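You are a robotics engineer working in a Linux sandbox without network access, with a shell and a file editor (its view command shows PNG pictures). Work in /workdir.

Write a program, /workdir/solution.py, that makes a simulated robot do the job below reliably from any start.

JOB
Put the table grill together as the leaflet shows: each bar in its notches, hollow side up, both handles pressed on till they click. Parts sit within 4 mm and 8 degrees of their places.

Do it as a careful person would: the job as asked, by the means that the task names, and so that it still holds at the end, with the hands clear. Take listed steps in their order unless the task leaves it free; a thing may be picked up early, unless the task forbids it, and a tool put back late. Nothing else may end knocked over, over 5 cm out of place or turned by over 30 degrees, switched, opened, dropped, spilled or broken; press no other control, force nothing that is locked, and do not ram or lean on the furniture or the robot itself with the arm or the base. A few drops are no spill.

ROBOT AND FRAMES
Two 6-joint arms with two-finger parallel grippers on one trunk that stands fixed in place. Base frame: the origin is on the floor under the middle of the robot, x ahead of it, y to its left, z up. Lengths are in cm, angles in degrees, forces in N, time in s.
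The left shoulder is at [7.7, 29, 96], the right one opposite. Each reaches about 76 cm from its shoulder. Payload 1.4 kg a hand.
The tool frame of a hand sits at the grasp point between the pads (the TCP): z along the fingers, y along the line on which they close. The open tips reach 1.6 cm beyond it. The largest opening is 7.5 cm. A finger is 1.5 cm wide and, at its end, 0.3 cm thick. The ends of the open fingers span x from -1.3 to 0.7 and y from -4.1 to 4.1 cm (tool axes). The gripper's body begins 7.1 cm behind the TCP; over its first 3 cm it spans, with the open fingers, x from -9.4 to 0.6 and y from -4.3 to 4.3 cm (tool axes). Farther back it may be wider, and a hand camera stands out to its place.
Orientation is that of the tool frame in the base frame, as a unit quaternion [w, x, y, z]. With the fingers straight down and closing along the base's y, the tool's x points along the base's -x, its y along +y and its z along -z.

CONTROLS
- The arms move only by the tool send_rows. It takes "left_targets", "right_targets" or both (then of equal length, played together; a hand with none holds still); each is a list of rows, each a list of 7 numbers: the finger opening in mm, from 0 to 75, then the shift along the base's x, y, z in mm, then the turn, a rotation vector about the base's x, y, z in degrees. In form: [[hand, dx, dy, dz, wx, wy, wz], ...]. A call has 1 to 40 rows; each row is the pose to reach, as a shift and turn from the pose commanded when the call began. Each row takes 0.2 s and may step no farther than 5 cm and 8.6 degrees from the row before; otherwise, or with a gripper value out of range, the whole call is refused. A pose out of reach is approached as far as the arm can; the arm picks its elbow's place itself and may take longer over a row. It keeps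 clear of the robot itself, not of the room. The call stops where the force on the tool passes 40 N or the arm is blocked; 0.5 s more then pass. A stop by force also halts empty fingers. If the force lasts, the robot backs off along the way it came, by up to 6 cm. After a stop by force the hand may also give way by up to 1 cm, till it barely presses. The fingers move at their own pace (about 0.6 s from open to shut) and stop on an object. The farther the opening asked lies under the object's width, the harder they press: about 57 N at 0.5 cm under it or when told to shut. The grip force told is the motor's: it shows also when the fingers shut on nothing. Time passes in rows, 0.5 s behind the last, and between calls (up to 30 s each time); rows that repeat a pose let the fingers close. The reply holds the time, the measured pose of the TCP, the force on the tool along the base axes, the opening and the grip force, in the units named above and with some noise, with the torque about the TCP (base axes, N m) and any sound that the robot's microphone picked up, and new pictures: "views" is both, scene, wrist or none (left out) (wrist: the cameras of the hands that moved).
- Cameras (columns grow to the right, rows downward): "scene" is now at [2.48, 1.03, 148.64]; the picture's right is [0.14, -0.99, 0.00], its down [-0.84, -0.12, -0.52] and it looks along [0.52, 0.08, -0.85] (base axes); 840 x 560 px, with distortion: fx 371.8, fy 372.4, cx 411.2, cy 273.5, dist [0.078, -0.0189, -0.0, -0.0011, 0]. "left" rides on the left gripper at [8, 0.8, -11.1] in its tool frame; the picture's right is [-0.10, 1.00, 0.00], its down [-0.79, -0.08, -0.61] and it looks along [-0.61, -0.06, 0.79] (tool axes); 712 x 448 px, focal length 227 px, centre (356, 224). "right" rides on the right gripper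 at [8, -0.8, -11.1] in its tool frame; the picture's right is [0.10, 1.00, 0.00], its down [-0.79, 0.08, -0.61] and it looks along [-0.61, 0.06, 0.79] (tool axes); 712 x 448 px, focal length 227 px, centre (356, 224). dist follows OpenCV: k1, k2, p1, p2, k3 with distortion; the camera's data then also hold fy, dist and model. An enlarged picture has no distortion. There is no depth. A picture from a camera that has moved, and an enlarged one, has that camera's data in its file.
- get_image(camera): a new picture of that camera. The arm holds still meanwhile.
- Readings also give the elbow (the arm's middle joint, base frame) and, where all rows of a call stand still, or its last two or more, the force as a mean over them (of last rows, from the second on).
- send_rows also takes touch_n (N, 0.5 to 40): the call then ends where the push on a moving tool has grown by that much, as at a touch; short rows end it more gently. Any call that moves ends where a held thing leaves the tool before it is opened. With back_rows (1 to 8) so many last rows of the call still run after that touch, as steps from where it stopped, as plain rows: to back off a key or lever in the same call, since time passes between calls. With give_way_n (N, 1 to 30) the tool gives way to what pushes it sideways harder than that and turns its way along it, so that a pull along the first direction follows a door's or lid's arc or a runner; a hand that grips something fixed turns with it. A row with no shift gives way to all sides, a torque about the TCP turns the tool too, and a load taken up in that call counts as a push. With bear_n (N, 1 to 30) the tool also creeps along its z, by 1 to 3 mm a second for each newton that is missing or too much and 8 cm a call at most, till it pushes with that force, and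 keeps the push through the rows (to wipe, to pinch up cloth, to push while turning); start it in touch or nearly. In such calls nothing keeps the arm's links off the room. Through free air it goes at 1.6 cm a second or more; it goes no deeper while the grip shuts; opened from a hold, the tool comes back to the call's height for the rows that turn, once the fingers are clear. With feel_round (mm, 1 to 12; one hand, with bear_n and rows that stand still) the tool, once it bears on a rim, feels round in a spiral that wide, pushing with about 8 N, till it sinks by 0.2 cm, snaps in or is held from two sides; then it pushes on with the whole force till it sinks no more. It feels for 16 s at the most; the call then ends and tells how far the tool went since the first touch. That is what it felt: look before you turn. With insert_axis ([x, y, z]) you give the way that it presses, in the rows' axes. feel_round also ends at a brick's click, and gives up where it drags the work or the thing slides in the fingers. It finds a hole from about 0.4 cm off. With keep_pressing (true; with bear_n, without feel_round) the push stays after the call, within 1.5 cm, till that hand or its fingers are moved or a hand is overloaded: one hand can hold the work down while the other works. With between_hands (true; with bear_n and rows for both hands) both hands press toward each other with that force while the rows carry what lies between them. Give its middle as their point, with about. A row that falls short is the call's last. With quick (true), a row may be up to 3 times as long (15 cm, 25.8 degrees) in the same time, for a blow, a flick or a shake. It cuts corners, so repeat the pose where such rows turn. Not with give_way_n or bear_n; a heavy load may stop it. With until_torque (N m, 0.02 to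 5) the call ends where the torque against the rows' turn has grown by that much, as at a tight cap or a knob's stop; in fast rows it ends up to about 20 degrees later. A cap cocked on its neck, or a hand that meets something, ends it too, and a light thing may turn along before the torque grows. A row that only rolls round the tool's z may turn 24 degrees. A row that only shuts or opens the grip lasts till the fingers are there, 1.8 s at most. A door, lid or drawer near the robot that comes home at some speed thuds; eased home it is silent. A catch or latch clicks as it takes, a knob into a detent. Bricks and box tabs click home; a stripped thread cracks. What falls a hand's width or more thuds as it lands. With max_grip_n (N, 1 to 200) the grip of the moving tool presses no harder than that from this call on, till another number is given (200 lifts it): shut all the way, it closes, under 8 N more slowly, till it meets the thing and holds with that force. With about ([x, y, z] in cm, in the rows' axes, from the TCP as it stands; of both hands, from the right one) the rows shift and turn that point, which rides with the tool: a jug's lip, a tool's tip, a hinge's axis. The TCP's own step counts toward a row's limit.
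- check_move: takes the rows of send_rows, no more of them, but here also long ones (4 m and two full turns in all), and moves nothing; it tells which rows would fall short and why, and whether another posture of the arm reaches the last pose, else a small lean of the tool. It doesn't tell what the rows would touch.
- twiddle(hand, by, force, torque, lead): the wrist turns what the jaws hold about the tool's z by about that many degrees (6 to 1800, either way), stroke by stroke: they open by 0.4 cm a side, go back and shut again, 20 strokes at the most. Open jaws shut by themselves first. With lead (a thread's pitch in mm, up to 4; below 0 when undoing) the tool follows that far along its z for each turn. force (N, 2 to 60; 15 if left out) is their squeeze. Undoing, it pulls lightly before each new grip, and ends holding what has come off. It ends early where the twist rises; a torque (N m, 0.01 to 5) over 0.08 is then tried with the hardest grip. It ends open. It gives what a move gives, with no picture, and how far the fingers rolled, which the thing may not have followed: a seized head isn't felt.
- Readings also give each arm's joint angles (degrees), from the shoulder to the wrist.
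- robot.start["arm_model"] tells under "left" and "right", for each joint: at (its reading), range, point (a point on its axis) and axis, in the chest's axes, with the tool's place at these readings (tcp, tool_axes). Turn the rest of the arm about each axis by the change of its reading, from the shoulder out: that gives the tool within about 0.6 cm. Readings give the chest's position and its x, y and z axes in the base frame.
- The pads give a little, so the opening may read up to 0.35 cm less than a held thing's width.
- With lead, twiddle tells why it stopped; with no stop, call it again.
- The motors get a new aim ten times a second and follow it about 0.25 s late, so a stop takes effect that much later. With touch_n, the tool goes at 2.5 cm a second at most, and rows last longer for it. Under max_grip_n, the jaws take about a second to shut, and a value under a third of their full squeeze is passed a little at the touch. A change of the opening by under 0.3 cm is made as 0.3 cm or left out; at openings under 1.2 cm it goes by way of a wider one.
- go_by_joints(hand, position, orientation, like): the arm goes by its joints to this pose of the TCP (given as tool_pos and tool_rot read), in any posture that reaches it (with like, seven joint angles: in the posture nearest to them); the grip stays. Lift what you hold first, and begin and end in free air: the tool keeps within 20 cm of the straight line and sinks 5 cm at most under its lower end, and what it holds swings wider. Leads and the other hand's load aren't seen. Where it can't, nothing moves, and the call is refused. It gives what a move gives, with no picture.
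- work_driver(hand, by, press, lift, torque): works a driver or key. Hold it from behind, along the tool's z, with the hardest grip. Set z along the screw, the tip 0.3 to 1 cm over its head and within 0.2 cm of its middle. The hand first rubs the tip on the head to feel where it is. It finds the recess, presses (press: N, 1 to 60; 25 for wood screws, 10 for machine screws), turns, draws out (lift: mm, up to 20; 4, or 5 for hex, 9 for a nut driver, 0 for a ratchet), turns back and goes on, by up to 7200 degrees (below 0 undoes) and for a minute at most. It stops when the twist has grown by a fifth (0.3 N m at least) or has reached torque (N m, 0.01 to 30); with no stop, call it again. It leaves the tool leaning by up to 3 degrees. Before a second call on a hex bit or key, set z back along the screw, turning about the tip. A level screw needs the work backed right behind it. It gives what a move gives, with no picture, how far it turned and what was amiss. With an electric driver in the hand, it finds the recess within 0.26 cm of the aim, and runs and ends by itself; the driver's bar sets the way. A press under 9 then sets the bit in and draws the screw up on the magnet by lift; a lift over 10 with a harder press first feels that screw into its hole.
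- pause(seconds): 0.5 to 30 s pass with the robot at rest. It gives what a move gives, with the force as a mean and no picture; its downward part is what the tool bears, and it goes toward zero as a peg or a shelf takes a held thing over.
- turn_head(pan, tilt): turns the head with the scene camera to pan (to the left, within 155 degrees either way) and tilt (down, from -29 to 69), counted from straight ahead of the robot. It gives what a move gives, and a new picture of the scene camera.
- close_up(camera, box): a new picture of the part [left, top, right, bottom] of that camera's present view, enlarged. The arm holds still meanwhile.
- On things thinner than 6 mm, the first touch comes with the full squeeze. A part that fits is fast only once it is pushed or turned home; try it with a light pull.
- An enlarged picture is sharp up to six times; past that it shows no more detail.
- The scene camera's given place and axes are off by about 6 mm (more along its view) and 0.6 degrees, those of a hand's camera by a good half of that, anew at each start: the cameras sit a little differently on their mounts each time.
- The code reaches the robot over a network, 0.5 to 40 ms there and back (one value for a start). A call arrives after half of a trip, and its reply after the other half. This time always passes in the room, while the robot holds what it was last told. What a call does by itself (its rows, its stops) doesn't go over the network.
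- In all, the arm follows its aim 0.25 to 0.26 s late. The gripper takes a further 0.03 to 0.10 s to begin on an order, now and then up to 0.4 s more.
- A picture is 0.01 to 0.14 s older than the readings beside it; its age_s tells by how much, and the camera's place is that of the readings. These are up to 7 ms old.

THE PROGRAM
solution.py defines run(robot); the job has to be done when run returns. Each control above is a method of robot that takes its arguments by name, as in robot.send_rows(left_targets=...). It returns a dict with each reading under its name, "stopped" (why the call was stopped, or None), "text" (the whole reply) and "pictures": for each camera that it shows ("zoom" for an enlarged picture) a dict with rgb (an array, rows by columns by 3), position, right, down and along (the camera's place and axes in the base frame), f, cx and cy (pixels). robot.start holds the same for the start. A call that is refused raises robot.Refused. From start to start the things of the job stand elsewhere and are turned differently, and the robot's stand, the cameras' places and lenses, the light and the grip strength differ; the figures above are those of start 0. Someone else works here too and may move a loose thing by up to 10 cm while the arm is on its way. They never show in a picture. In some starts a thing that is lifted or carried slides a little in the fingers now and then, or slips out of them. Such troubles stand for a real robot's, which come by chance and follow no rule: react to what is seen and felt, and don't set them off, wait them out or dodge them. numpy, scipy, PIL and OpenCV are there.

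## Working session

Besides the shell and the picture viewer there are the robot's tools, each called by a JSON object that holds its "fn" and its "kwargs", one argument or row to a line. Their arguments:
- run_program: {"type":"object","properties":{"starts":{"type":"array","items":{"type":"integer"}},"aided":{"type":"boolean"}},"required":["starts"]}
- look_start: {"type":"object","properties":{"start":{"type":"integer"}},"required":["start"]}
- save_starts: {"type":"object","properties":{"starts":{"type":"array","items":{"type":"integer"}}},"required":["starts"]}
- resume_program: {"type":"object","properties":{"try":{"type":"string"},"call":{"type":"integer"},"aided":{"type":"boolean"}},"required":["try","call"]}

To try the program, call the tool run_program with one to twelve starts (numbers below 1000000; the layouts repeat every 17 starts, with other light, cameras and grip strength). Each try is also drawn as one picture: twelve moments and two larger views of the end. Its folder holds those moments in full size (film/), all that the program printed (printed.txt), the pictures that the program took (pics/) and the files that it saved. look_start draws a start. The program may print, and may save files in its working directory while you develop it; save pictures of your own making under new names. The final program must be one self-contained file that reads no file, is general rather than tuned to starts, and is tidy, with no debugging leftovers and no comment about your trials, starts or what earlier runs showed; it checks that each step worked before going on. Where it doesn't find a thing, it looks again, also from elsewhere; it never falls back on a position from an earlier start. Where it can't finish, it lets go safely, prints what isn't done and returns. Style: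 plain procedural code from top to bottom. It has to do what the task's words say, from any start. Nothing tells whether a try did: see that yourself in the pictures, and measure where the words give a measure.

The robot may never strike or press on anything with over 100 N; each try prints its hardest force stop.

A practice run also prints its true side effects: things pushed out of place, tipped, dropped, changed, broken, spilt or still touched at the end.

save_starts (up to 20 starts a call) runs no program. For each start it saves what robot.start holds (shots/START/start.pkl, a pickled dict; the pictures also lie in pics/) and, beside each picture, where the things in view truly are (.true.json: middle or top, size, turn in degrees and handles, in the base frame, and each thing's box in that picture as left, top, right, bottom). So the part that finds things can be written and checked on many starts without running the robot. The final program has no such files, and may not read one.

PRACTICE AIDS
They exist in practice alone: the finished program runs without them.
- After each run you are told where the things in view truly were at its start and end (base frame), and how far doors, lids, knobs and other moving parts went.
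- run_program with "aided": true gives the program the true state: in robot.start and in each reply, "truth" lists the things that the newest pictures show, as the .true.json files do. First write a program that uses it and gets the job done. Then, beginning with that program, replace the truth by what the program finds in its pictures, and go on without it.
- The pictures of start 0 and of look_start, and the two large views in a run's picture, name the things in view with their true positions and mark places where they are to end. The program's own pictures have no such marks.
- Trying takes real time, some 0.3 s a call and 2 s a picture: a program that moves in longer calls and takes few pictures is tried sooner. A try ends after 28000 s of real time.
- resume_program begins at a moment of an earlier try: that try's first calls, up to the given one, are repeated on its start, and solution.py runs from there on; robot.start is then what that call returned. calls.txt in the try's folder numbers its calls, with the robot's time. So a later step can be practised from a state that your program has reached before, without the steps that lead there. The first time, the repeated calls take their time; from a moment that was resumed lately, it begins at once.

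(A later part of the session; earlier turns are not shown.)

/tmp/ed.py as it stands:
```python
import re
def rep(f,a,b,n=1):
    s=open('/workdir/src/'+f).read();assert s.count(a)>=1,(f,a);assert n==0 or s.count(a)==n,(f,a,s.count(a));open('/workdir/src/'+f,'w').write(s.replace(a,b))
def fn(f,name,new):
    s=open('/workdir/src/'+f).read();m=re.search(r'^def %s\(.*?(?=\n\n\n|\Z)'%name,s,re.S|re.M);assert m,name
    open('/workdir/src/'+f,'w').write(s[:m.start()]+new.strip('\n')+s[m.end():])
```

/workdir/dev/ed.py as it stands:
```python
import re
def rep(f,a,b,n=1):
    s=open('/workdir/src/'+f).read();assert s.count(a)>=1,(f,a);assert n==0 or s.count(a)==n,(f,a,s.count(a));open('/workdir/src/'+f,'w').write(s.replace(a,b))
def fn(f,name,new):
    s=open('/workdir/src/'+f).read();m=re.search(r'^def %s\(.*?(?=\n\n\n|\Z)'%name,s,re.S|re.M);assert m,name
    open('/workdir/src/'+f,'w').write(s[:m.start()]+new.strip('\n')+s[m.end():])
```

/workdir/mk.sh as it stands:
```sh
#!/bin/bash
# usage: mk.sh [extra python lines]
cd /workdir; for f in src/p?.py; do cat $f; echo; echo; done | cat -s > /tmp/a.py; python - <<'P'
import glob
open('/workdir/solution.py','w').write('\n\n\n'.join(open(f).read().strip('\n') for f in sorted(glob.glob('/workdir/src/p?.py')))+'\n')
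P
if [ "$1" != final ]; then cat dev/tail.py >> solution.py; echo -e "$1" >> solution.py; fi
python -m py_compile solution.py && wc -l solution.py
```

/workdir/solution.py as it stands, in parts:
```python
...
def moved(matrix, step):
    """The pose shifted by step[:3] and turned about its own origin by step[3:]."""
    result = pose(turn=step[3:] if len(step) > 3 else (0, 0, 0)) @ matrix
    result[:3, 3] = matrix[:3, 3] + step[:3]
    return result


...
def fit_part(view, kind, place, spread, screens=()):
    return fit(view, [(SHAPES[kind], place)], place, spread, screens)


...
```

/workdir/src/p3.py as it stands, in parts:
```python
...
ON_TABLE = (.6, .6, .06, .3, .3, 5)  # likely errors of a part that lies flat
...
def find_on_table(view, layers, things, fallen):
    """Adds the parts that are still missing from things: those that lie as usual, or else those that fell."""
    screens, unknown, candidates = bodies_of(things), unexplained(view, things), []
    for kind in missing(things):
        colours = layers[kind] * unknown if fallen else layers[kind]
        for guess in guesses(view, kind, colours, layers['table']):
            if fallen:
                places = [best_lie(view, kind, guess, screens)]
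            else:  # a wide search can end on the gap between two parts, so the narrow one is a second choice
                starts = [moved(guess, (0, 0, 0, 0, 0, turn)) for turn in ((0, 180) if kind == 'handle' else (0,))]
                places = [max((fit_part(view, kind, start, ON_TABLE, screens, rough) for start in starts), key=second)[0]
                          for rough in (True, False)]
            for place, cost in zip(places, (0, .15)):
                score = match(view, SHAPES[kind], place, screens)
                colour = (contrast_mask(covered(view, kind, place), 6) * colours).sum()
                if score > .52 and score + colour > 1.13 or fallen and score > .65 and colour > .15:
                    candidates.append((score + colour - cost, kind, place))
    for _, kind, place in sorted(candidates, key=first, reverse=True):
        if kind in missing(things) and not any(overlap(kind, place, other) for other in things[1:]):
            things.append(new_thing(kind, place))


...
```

```bash
cd /workdir && cat src/p6.py
```

```text
# ---------------------------------------------------------------- taking and placing

# How a part can sit off, and how it can slide, between flat pads; along and about the tool's axes.
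IN_HAND, SLID = (.1, .04, .1, .4, 1, .4), (.4, .08, .4, 1, 5, 1)
FRONT_VIEW = tool((-12, 0, 14), 0, 30)  # the tool's pose in the grill's frame that shows both ends of the gutter
NUDGES = .22 * np.array([(0, 0, 0), (-1, 0, 0), (1, 0, 0), (0, 1, 0), (0, -1, 0)])


def raised(place, height):
    return moved(place, (0, 0, height))


def drawn_back(place, distance):
    """The tool pose, shifted level towards the side of its camera."""
    return moved(place, np.r_[distance * place[:2, 0] / norm(place[:2, 0]), 0])


def route(arm, goal, level, points):
    """A way up to this level, across and down to the goal: the least room on the way across, and the joint angles."""
    bodies = [(hand_shape(7.5), np.eye(4))] + ([(SHAPES[arm['load']['kind']], arm['hold'])] if arm['load'] else [])
    corners = np.vstack([apply(place, shape['corners']) for shape, place in bodies])
    up, down = (line(arm, end, raised(end, max(level - apply(end, corners)[:, 2].min(), 0)))
                for end in (true_pose(arm), goal))
    across = sweep(up[-1], down[-1])
    poses = [true_pose(arm, joints) for joints in across]
    gaps = [gap_to(shape, step @ place, points) for step in poses for shape, place in bodies]
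    gaps += [apply(step, corners)[:, 2].min() - TABLE - 1.5 for step in poses]
    return min(gaps), [*up[1:], *across, *down[-2::-1]]


def approach(robot, world, arm, goal):
    """Moves the tool to the goal: over everything if it is empty, and with a load as low as is safe."""
    points = columns(solid_points(world, arm['load']) + (0, 0, .8 + .2 * weight_of(arm)))
    top, routes = points[:, 2].max() + 2.5, []
    for level in np.arange(TABLE + 4.5 if arm['load'] else top, top + 7, 1.5):
        routes.append(route(arm, goal, level, points))
        if routes[-1][0] >= 2:
            break
    drive(robot, arm, max(routes, key=first)[1])


def park(robot, world, arm):
    if not arm['parked']:
        approach(robot, world, arm, true_pose(arm, PARKED))
    go_by_joints(robot, arm, PARKED)
    arm['parked'] = True


def calibrate(robot, world, arm):
    """Finds the hand camera's place from the outline of the fingers, and the arm's from the table."""
    arm.update(opening=7.5, error=np.zeros(9), doubt=np.diag(MISREADING ** 2), lost=False)
    grill = world['things'][0]['pose']
    approach(robot, world, arm, tool((44, grill[1, 3] / 2 + 12 * arm['side'], TABLE + 22), -10 * arm['side'], 15))
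    view, place = make_view(robot.get_image(camera=arm['name'])['pictures'][arm['name']]), true_pose(arm)
    fingers = make_shape(finger_shapes(arm['gap']), .15)
    body = make_shape([box((-9.4, 1), (-8, 8), (-10, -4.5))], 5)
    frame, score = fit(view, [(fingers, place)], view['pose'], (.3, .3, .3, .2, .2, .2), [(body, place)],
                       outline_only=True)
    arm['mount'] = inv(place) @ view['pose'] @ (inv(frame) @ view['pose'] if score > .5 else np.eye(4))
    view['pose'] = place @ arm['mount']
    locate(arm, view, [(hand_shape(7.5, False), place)], world['things'])


def is_there(view, kind, place, screens):
    """Whether the picture shows the part at this place; a long one has to end where it should."""
    if kind in LONG and len(visible_edges(view, [(ends_of(kind), place)], screens)) >= 20:
        if match(view, ends_of(kind), place, screens) < .35:
            return False
    return match(view, SHAPES[kind], place, screens) > .5


def refit(view, kind, place, screens):
    """A part's pose near this place, and its score: as high and level as before, unless another fits much better."""
    tries = [(ON_TABLE, False, 0), (ON_TABLE, True, .01), ((.6, .6, .5, 4, 4, 4), True, .09)]
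    fits = [(fit_part(view, kind, place, spread, screens, rough), cost) for spread, rough, cost in tries]
    return max(fits, key=lambda item: likeness(view, kind, item[0][0], screens) - item[1])[0]


def is_seated(kind, place, goal, limit):
    """Whether a part is level and this near to the goal, with a little more leeway for the ends of a long one."""
    ends = box((-10, 10), (0,), (0,)) * (kind in LONG)
    return (norm(place[:3, 3] - goal[:3, 3]) < limit and place[2, 2] > np.cos(np.radians(3.5))
            and norm(apply(place, ends) - apply(goal, ends), axis=1).max() < limit + .2)


def look_at_part(robot, world, arm, thing):
    """Finds a resting part again with the hand camera."""
    view, screens = hand_view(robot, arm)
    screens = locate(arm, view, screens, world['things']) + bodies_of(all_but(world['things'], thing))
    place = refit(view, thing['kind'], thing['pose'], screens)[0]
    if norm((place - thing['pose'])[:2, 3]) > 1 or not is_there(view, thing['kind'], place, screens):
        raise Trouble('the %s is no longer where it was' % thing['kind'])
    thing['pose'] = place


def look_at_load(robot, arm, landmarks):
    """Finds the hand among the landmarks, and whether the part has slid in it."""
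    shape, hold = SHAPES[arm['load']['kind']], arm['hold']
    view, screens = hand_view(robot, arm)
    *hand, _ = locate(arm, view, screens + [(shape, carried(arm))], landmarks)
    to_tool = arm['mount'] @ inv(view['pose'])
    view['pose'] = arm['mount']
    screens = [(other, to_tool @ place) for other, place in hand + bodies_of(landmarks)]
    seen, whole = (len(visible_edges(view, [(shape, hold)], these)) for these in (screens, screens[:1]))
    if seen > .7 * whole:
        steady = fit(view, [(shape, hold)], np.eye(4), IN_HAND, screens, rough=False)
        slid = fit(view, [(shape, hold)], np.eye(4), SLID, screens)
        change, score = steady if steady[1] > slid[1] - .05 else slid
        rise = true_pose(arm)[2, :3] @ (change @ hold @ inv(arm['first_hold']))[:3, 3]
        if score > .5 and rise < .2:  # nothing slides upwards, so that would be a false match
            arm['hold'] = change @ hold


def come_near(robot, world, arm, thing, goal, opening):
    """Brings the empty hand over the goal, a little back so that its camera sees the part well."""
    arm['opening'] = opening
    approach(robot, world, arm, drawn_back(raised(goal, 5), 2))
    look_at_part(robot, world, arm, thing)


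def line_up(robot, arm, gate, height, limit=1.8):
    """Corrects the load, or the empty tool, until it stands ready to sink through the gate."""
    for _ in range(7):
        if settle(robot, arm, on_arc(arm, gate, height), limit, 1):
            break
    if misfit(arm, on_arc(arm, gate, height)) > 14:
        raise Trouble('the %s hand cannot be lined up' % arm['name'])


def pick(robot, world, thing, leg):
    arm, option = leg['arm'], leg['grasp']
    thing['pose'] = leg['take'] @ inv(option['pose'])
    come_near(robot, world, arm, thing, leg['take'], option['opening'])
    settle(robot, arm, raised(thing['pose'] @ option['pose'], 2.4), 6, 2)
    look_at_part(robot, world, arm, thing)
    goal = thing['pose'] @ option['pose']
    line_up(robot, arm, raised(goal, .7), 1.5, 3.5)
    sink(robot, arm, goal[2, 3] + .1)
    settle(robot, arm, goal, 6, 2)
    set_fingers(robot, arm, 0)
    if abs(arm['gap'] - option['width']) > .5 or arm['gap'] < SHUT:
        set_fingers(robot, arm, option['opening'])
        raise Trouble('the fingers missed the %s' % thing['kind'])
    offset = step_between(np.eye(4), inv(true_pose(arm)) @ goal) * (1, 0, 1, 0, 1, 0)
    hold = moved(np.eye(4), offset) @ inv(option['pose'])
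    arm.update(load=thing, grasp=option, hold=hold, first_hold=hold, origin=thing['pose'], clicked=False)
    detour = way_out(world, arm)
    if detour:
        drive(robot, arm, np.vstack([line(arm, *pair) for pair in zip([true_pose(arm), *detour], detour)]))
    settle(robot, arm, raised(carried(arm), 2.5), 10, 2)
    look_at_load(robot, arm, all_but(world['things'], thing))


def pull_nearer(robot, world, thing, way):
    """Sets the shut fingertips on a flat part and draws it towards the robot."""
    arm, planned = way['arm'], thing['pose']
    come_near(robot, world, arm, thing, way['path'][0], 0)
    shift = (thing['pose'] @ inv(planned) @ way['path'][0] - way['path'][0])[:3, 3]
    path = [moved(step, shift) for step in way['path']]
    settle(robot, arm, raised(path[0], 1 if thing['kind'] == 'grate' else 2.4), 5, 3)
    glide(robot, arm, joints_for(arm, path[0])[0], free=False)
    pull = (path[-1] - path[0])[:3, 3] * (1, 1, 0)
    joints = joints_for(arm, path)[0]
    joints = [joints[0]] * 3 + [row for pair in zip(joints, joints[1:]) for row in np.linspace(*pair, 4)[1:]]
    forces = [4 * np.clip((index - 2) / 3, 0, 1) * pull / norm(pull) - (0, 0, min(index + 2, 4))
              for index in range(len(joints))]
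    send(robot, arm, [command_for(arm, row) + give(arm, row, force) for row, force in zip(joints, forces)])
    send(robot, arm, [command_for(arm, arm['joints'])] * 2)
    settle(robot, arm, raised(true_pose(arm), 3), rounds=1)


def release(robot, arm, distance):
    """Opens the fingers and draws them off, as steeply as their pads allow."""
    let_go(arm)
    set_fingers(robot, arm, arm['grasp']['release'])
    closing = true_pose(arm)[:3, 1]
    way = (0, 0, 1) - closing[2] * closing
    settle(robot, arm, moved(true_pose(arm), distance * way / norm(way)), rounds=1)


def lay_down(robot, world, arm, goal):
    """Lays the held part on the table or on the grill's rim."""
    approach(robot, world, arm, raised(goal, 2.5) @ inv(arm['hold']))
    arm['load']['pose'] = goal
    settle(robot, arm, raised(goal, .7), 6, 3)
    sink(robot, arm, goal[2, 3] - .3)
    push_down(robot, arm, 1)
    release(robot, arm, 3)


def lower(robot, arm, goal, nudge, landmarks):
    """Lets the load down through its gates, nudged aside at the upper ones; tells whether it got to the bottom."""
    kind = arm['load']['kind']
    levels = [max(narrow - .7, height) for (_, narrow), (height, _) in zip(GATES[kind], GATES[kind][1:])] + [-.15]
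    for index, ((height, narrow), level) in enumerate(zip(GATES[kind], levels)):
        gate = moved(raised(goal, narrow), nudge * (narrow > 0))
        line_up(robot, arm, gate, height - narrow)
        if index == 0:
            look_at_load(robot, arm, landmarks)
            line_up(robot, arm, gate, height - narrow)
        sink(robot, arm, goal[2, 3] + level)
        if carried(arm)[2, 3] > goal[2, 3] + narrow + .8:
            return False
    push_down(robot, arm, 1.5)
    return carried(arm)[2, 3] - goal[2, 3] < {'handle': 1.2, 'grate': .8, 'cup': .5}.get(kind, .68)


def press_home(robot, arm):
    """Pushes the held part down, harder each time, until it clicks."""
    for force in (23, 28, 33):
        try:
            push_down(robot, arm, force)
        except Trouble as trouble:
            print(trouble)
        if arm['clicked'] or not arm['load']:
            return


def sits_well(robot, world, arm, thing, goal):
    """Whether the hand camera shows the part level and in the middle of its slot; notes where it is."""
    kind, landmarks = thing['kind'], assembly(world)
    if kind == 'bar':
        settle(robot, arm, drawn_back(true_pose(arm), 3), rounds=1)
    if kind == 'gutter':
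        approach(robot, world, arm, landmarks[0]['pose'] @ FRONT_VIEW)
    view, screens = hand_view(robot, arm)
    screens = locate(arm, view, screens + [(SHAPES[kind], goal)], landmarks)[:-1] + bodies_of(landmarks)
    thing['pose'], score = refit(view, kind, goal, screens)
    return score > .45 and is_seated(kind, thing['pose'], goal, .38)


def put_in(robot, world, arm, goal):
    """Seats the held part at the goal and lets go; tells whether it then sits as it should."""
    thing, landmarks = arm['load'], assembly(world)
    kind = thing['kind']
    approach(robot, world, arm, moved(goal, landmarks[0]['pose'][:3, :3] @ WAITS[kind]) @ inv(arm['hold']))
    thing['pose'] = goal
    look_at_load(robot, arm, landmarks)
    if kind in ('cup', 'gutter', 'pan'):
        settle(robot, arm, raised(goal, WAITS[kind][2]), 8, 2)
    if not any(lower(robot, arm, goal, nudge, landmarks) for nudge in NUDGES):
        raise Trouble('the %s does not go down into its place' % kind)
    if kind == 'handle':
        press_home(robot, arm)
    if arm['load']:
        release(robot, arm, WAITS[kind][2] + 1)
    return arm['clicked'] if kind == 'handle' else sits_well(robot, world, arm, thing, goal)


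# ---------------------------------------------------------------- the job

def clear_hands(robot, world):
    """Lays down what a hand still holds, and takes both arms out of the way."""
    for arm in world['arms']:
        if arm['load']:
            lay_down(robot, world, arm, spot_for_load(world, arm))
        park(robot, world, arm)


def still_sits(view, thing, screens):
    """Whether the picture clearly shows a part right where it was put."""
    kind, place = thing['kind'], thing['pose']
    found = fit_part(view, kind, place, (.2, .2, .06, .3, .3, 1), screens, rough=False)[0]
    return likeness(view, kind, found, screens) > .64


def survey(robot, world, pan):
    """Finds everything anew, and checks that the parts on top of the grill still sit in their slots."""
    view, grill = head_view(robot, world, pan)
    layers = colour_layers(view)
    shift = grill @ inv(world['things'][0]['pose'])
    things = [thing for thing in world['things'] if thing['kind'] == 'grill' or not on_table(thing)]
    for thing in things:
        thing['pose'] = shift @ thing['pose']
    for thing in things[1:]:
        screens = bodies_of(all_but(things, thing))
        if lies_loose(thing) or not (thing['kind'] in FLAT or still_sits(view, thing, screens)):
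            place, score = refit(view, thing['kind'], thing['pose'], screens)
            if score < .5:
                things = all_but(things, thing)
            elif lies_loose(thing) or not is_seated(thing['kind'], place, grill @ SLOTS[thing['slot']][1], .55):
                thing.update(pose=place, slot=None)
    for fallen in (False, True):
        find_on_table(view, layers, things, fallen)
    world.update(things=things, obstacles=obstacle_points(view, layers, things),
                 table=cv2.erode(layers['table'], np.ones((21, 21), np.uint8)))


def inspect(robot, world, thing):
    """Finds how a part lies on the table, in a strongly enlarged picture; tells whether it is there at all."""
    kind, screens = thing['kind'], bodies_of(all_but(world['things'], thing))
    span = (-SHAPES[kind]['radius'] - 4, SHAPES[kind]['radius'] + 4)
    view = make_view(enlarged(robot, world['head'], thing['pose'][:3, 3] + box(span, span, (0,))))
    view['pose'] = world['head']['pose']
    thing['pose'] = best_lie(view, kind, thing['pose'], screens)
    return likeness(view, kind, thing['pose'], screens) > (.42 if kind in ROUND else .5)


def move(robot, world, thing, leg, slot):
    """Takes a part to a stopover or into the slot."""
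    arm, goal = leg['arm'], leg['leave'] @ inv(leg['grasp']['pose'])
    pick(robot, world, thing, leg)
    if leg['stopover']:
        lay_down(robot, world, arm, goal)
    elif put_in(robot, world, arm, goal):
        thing['slot'] = slot
    else:
        raise Trouble('the %s does not sit as it should' % thing['kind'])


def advance(robot, world, slot):
    """Makes the next move that brings a part nearer to this slot."""
    for arm in world['arms']:
        if arm['lost']:
            calibrate(robot, world, arm)
            park(robot, world, arm)
    kind, goal = SLOTS[slot][0], world['things'][0]['pose'] @ SLOTS[slot][1]
    loose = sorted((thing for thing in world['things'] if thing['kind'] == kind and lies_loose(thing)),
                   key=lambda thing: (-max(points_of(thing)[:, 2].max(), TABLE + 3.2), thing['pose'][1, 3]))
    legs = []
    for thing in loose:
        if not on_table(thing) or inspect(robot, world, thing):
            legs.append((plan_move(world, thing, None if must_be_tipped(thing) else goal), thing))
            if legs[-1][0]['cost'] < 12:
                break
    if not legs:
        raise Trouble('no %s is to be seen' % kind)
    leg, thing = min(legs, key=lambda item: item[0]['cost'])
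    way = plan_access(world, thing) if leg['cost'] >= 12 else None
    if way and way['blockers']:
        room = np.vstack([apply(place, shape['points']) for shape, place in way['room']])
        legs = [(plan_move(world, other, None, room[room[:, 2] < TABLE + 6]), other) for other in way['blockers']]
        leg, thing = min(legs + [(leg, thing)], key=lambda item: item[0]['cost'])
    if way and way['path'] and thing['kind'] == kind:
        pull_nearer(robot, world, thing, way)
    elif np.isfinite(leg['cost']):
        move(robot, world, thing, leg, slot)
    else:
        raise Trouble('there is no way to take the %s' % kind)


def open_slots(world):
    filled = [thing['slot'] for thing in world['things']]
    return [slot for slot in range(len(SLOTS)) if slot not in filled]


def run(robot):
    world = {'arms': [new_arm('left', 1), new_arm('right', -1)], 'things': [new_thing('grill', flat(58, 0, TABLE))],
             'obstacles': NO_POINTS}
    tries, failures = np.zeros(len(SLOTS)), 0
    while failures < 9:
        try:
            clear_hands(robot, world)
            survey(robot, world, (0, 10, -10)[failures % 3])
            if not open_slots(world) or tries.max() >= 10 or failures >= 7:
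                break
            tries[open_slots(world)[0]] += 1
            advance(robot, world, open_slots(world)[0])
            failures = 0
        except (Trouble, robot.Refused) as trouble:
            print(trouble)
            failures += 1
    for slot in open_slots(world):
        print('not done: the %s of step %d is not in its place' % (SLOTS[slot][0], slot + 1))
```

```bash
cd /workdir && cp -r src src_old8 && python - <<'P'
exec(open('/workdir/dev/ed.py').read())
rep('p3.py',"""                starts = [moved(guess, (0, 0, 0, 0, 0, turn)) for turn in ((0, 180) if kind == 'handle' else (0,))]
                places = [max((fit_part(view, kind, start, ON_TABLE, screens, rough) for start in starts), key=second)[0]
                          for rough in (True, False)]
""","""                starts = [guess, moved(guess, (0, 0, 0, 0, 0, 180))] if kind == 'handle' else [guess]
                fits = [[fit_part(view, kind, start, ON_TABLE, screens, rough) for start in starts]
                        for rough in (True, False)]
                places = [max(choices, key=second)[0] for choices in fits]
""")
P
./mk.sh && awk 'length>120{print FILENAME": "FNR": "length}' src/*.py; python -m pyflakes solution.py 2>&1 | head; cat dev/tail.py | head -80
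```

```text
1656 solution.py
python3.13: No module named pyflakes
# ---- practice only
import time as _t, pickle as _pk
_L=open('log.txt','w');_S={'n':0,'view':None,'t0':_t.time(),'t':0,'truth':None}
np.set_printoptions(precision=2,suppress=True,linewidth=200)
def LOG(*a): print('%4d %4d'%(_t.time()-_S['t0'],_S['t']),*a,file=_L,flush=True)
def _name(shape): return next((k for k,v in SHAPES.items() if v is shape),'x')
def _flush():
    v=_S['view']
    if v is not None and v.get('_items'):
        sc=2 if v['size'][0]<900 else 1
        im=np.clip(np.exp(v['image'])-20,0,255);im=(255*(im/255)**.65).astype(np.uint8)[:,:,::-1];im=cv2.resize(im,None,fx=sc,fy=sc,interpolation=cv2.INTER_CUBIC)
        for px,col in v['_items']:
            for u,w in px: cv2.circle(im,(int(round(((u+.5)*sc-.5)*8)),int(round(((w+.5)*sc-.5)*8))),7,col,-1,cv2.LINE_AA,3)
        cv2.imwrite('v%03d.jpg'%v['_n'],im,[cv2.IMWRITE_JPEG_QUALITY,88])
_mv=make_view
def make_view(p):
    v=_mv(p);v['_p']=dict(p,rgb=np.uint8(p['rgb']));v['_f']=[];v['_n']=_S['n'];v['_items']=[];_S['view']=v;return v
_fit=fit
def fit(view,bodies,frame,spread,screens=(),rough=True,outline_only=False):
    f,s=_fit(view,bodies,frame,spread,screens,rough,outline_only)
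    if not np.any(spread): pass
    elif not _S.get('quiet'):
        _S['view']=view;view['_f'].append(dict(cam=view['pose'],bodies=[(_name(a),b) for a,b in bodies],frame=frame,spread=spread,screens=[(_name(a),b) for a,b in screens],out=f,score=s,gap=_S.get('gap')));_pk.dump((view['_p'],view['_f'],_S['truth']),open('f%03d.pkl'%view['_n'],'wb'))
        ch=f@inv(frame);e=visible_edges(view,[(a,ch@b) for a,b in bodies],screens,outline_only)
        LOG('  v%03d fit'%view['_n'],_name(bodies[0][0]),len(bodies),'%.2f'%s,len(e),step_between(frame,f))
        if s>.3: view['_items'].append((project(view,e[:,:3]),(0,0,255) if _name(bodies[0][0])=='grill' else (0,255,0)));_S['view']=view;_flush()
    return f,s
_fot=find_on_table
def find_on_table(view,layers,things,fallen):
    _S['quiet']=1;n=len(things);m=missing(things)
    if not fallen and _S.get('keep'): _pk.dump((view['_p'],view['pose'],things,_S['truth']),open('s%03d.pkl'%view['_n'],'wb'))
    _fot(view,layers,things,fallen);_S['quiet']=0
    if not m: return
    view['_items']+=[(project(view,visible_edges(view,bodies_of([t]))[:,:3]),(255,255,0)) for t in things[n:]];_S['view']=view;_flush()
    LOG('FALLEN' if fallen else 'table',' '.join('%s(%.0f,%.0f,%.0f%s)'%(t['kind'][:3],*t['pose'][:2,3],yaw_of(t['pose']),' r%.0f'%_roll(t['pose']) if abs(_roll(t['pose']))>5 else '') for t in things[:1]+things[n:]),'MISSING' if missing(things) else '',*missing(things))
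def _desc(T):
    y,l,p=Rotation.from_matrix(T[:3,:3]).as_euler('ZXY',degrees=True);return '(%.1f %.1f %.1f y%d t%d l%d)'%(*T[:3,3],round(y),round(180-p%360),round(l))
_pm=plan_move
def plan_move(world,thing,goal,*a):
    L=_pm(world,thing,goal,*a)
    LOG('PLAN',thing['kind'],'%.1f'%L['cost'],*((L['arm']['name'],_desc(L['take']),_desc(L['leave']),'stopover'*int(L['stopover'])) if np.isfinite(L['cost']) else ()));return L
_gl=glide
def glide(robot,arm,joints,*a,**k):
    goal=carried(arm,joints);b=step_between(carried(arm),goal);q=arm['joints'];_gl(robot,arm,joints,*a,**k);LOG('    glide',b[:3],'left',step_between(carried(arm),goal)[:3],'want',joints-q,'short',joints-arm['joints'])
_tr=approach
def approach(robot,world,arm,goal):
    _S['rt']=[];_tr(robot,world,arm,goal);LOG('   travel',_desc(goal),step_between(true_pose(arm),goal),'q',arm['joints'].round(),*_S['rt'][-2:])
_rt=route
def route(arm,goal,level,points):
    r=_rt(arm,goal,level,points);_S['rt'].append('L%.1f:%.1f'%(level-TABLE,r[0]));return r
_sf=set_fingers
def set_fingers(robot,arm,o):
    _sf(robot,arm,o);LOG('  fingers',o,arm['gap'],_S['last'][arm['name']+'_grasp_force'])
_lo=locate
def locate(arm,*a):
    p=true_pose(arm);_S['gap']=arm['gap'];r=_lo(arm,*a);_D.append(dict(t='loc',arm=arm['name'],q=arm['joints'],pose=true_pose(arm),n=_S['n'],k=len(a[2])));LOG('   locate',step_between(p,true_pose(arm)),'err',arm['error']);return r
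_D=[]
_dr=drive
def drive(robot,arm,path,free=True):
    q,c,x=arm['joints'],arm['command'],arm['extra'].copy();_dr(robot,arm,path,free)
    _D.append(dict(t='drv',arm=arm['name'],q0=q,c0=c,path=np.array(path),x=x,hold=arm['hold'],m=arm['motors'],q=arm['joints'],free=free,load=arm['load'] and arm['load']['kind'],n=_S['n'],F=_S['last'][arm['name']+'_ft_force']))
def _cmp(k,P,grill):
    T=_S['truth']
    if T and any(t['name']=='table grill' for t in T):
        g=[t for t in T if t['name']=='table grill'][0];G=flat(*g['centre'][:2],TABLE,g['yaw']+90)@flat(2.45,0,0)
        c=apply(inv(grill)@P,np.array([0,0,{'pan':1.075,'grate':1.15,'cup':1.75,'gutter':.8,'bar':1.06,'handle':0}[k]]))
        u=min([(norm(apply(inv(G),np.array(t['centre']))-c),i) for i,t in enumerate(T) if t['name'].split()[-1]==k],default=None)
        if u: t=T[u[1]];return 'est %s est-true %s yaw %.0f/%.0f tilt %.0f/%.0f'%(c,c-apply(inv(G),np.array(t['centre'])),(yaw_of(inv(grill)@P)+45)%90-45,(t['yaw']-g['yaw']+45)%90-45,np.degrees(np.arccos(min(1,P[2,2]))),t['tilt'])
    return 'est %s tilt %.0f'%((inv(grill)@P)[:3,3],np.degrees(np.arccos(min(1,P[2,2]))))
_ll=look_at_load
def look_at_load(robot,arm,lm,*a):
    h=arm['hold'];_ll(robot,arm,lm,*a);LOG('  LOAD',_S['n'],_cmp(arm['load']['kind'],carried(arm),lm[0]['pose']),'slid %.1f %.0f'%(norm(step_between(h,arm['hold'])[:3]),norm(step_between(h,arm['hold'])[3:])))
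_sw=sits_well
def sits_well(robot,world,arm,thing,goal):
    lm=assembly(world);r=_sw(robot,world,arm,thing,goal);LOG('  SITS',r,_S['n'],thing['kind'],_cmp(thing['kind'],thing['pose'],lm[0]['pose']),'%.2f %.2f %.2f'%tuple(f['score'] for f in _S['view']['_f'][-3:]));return r
_pd=push_down
def push_down(robot,arm,f):
    a=carried(arm)[:3,3];_pd(robot,arm,f);LOG('  PUSH',f,a,carried(arm)[:3,3]-a,'clicked'*arm['clicked'])
_pa=plan_access
def plan_access(w,t):
```

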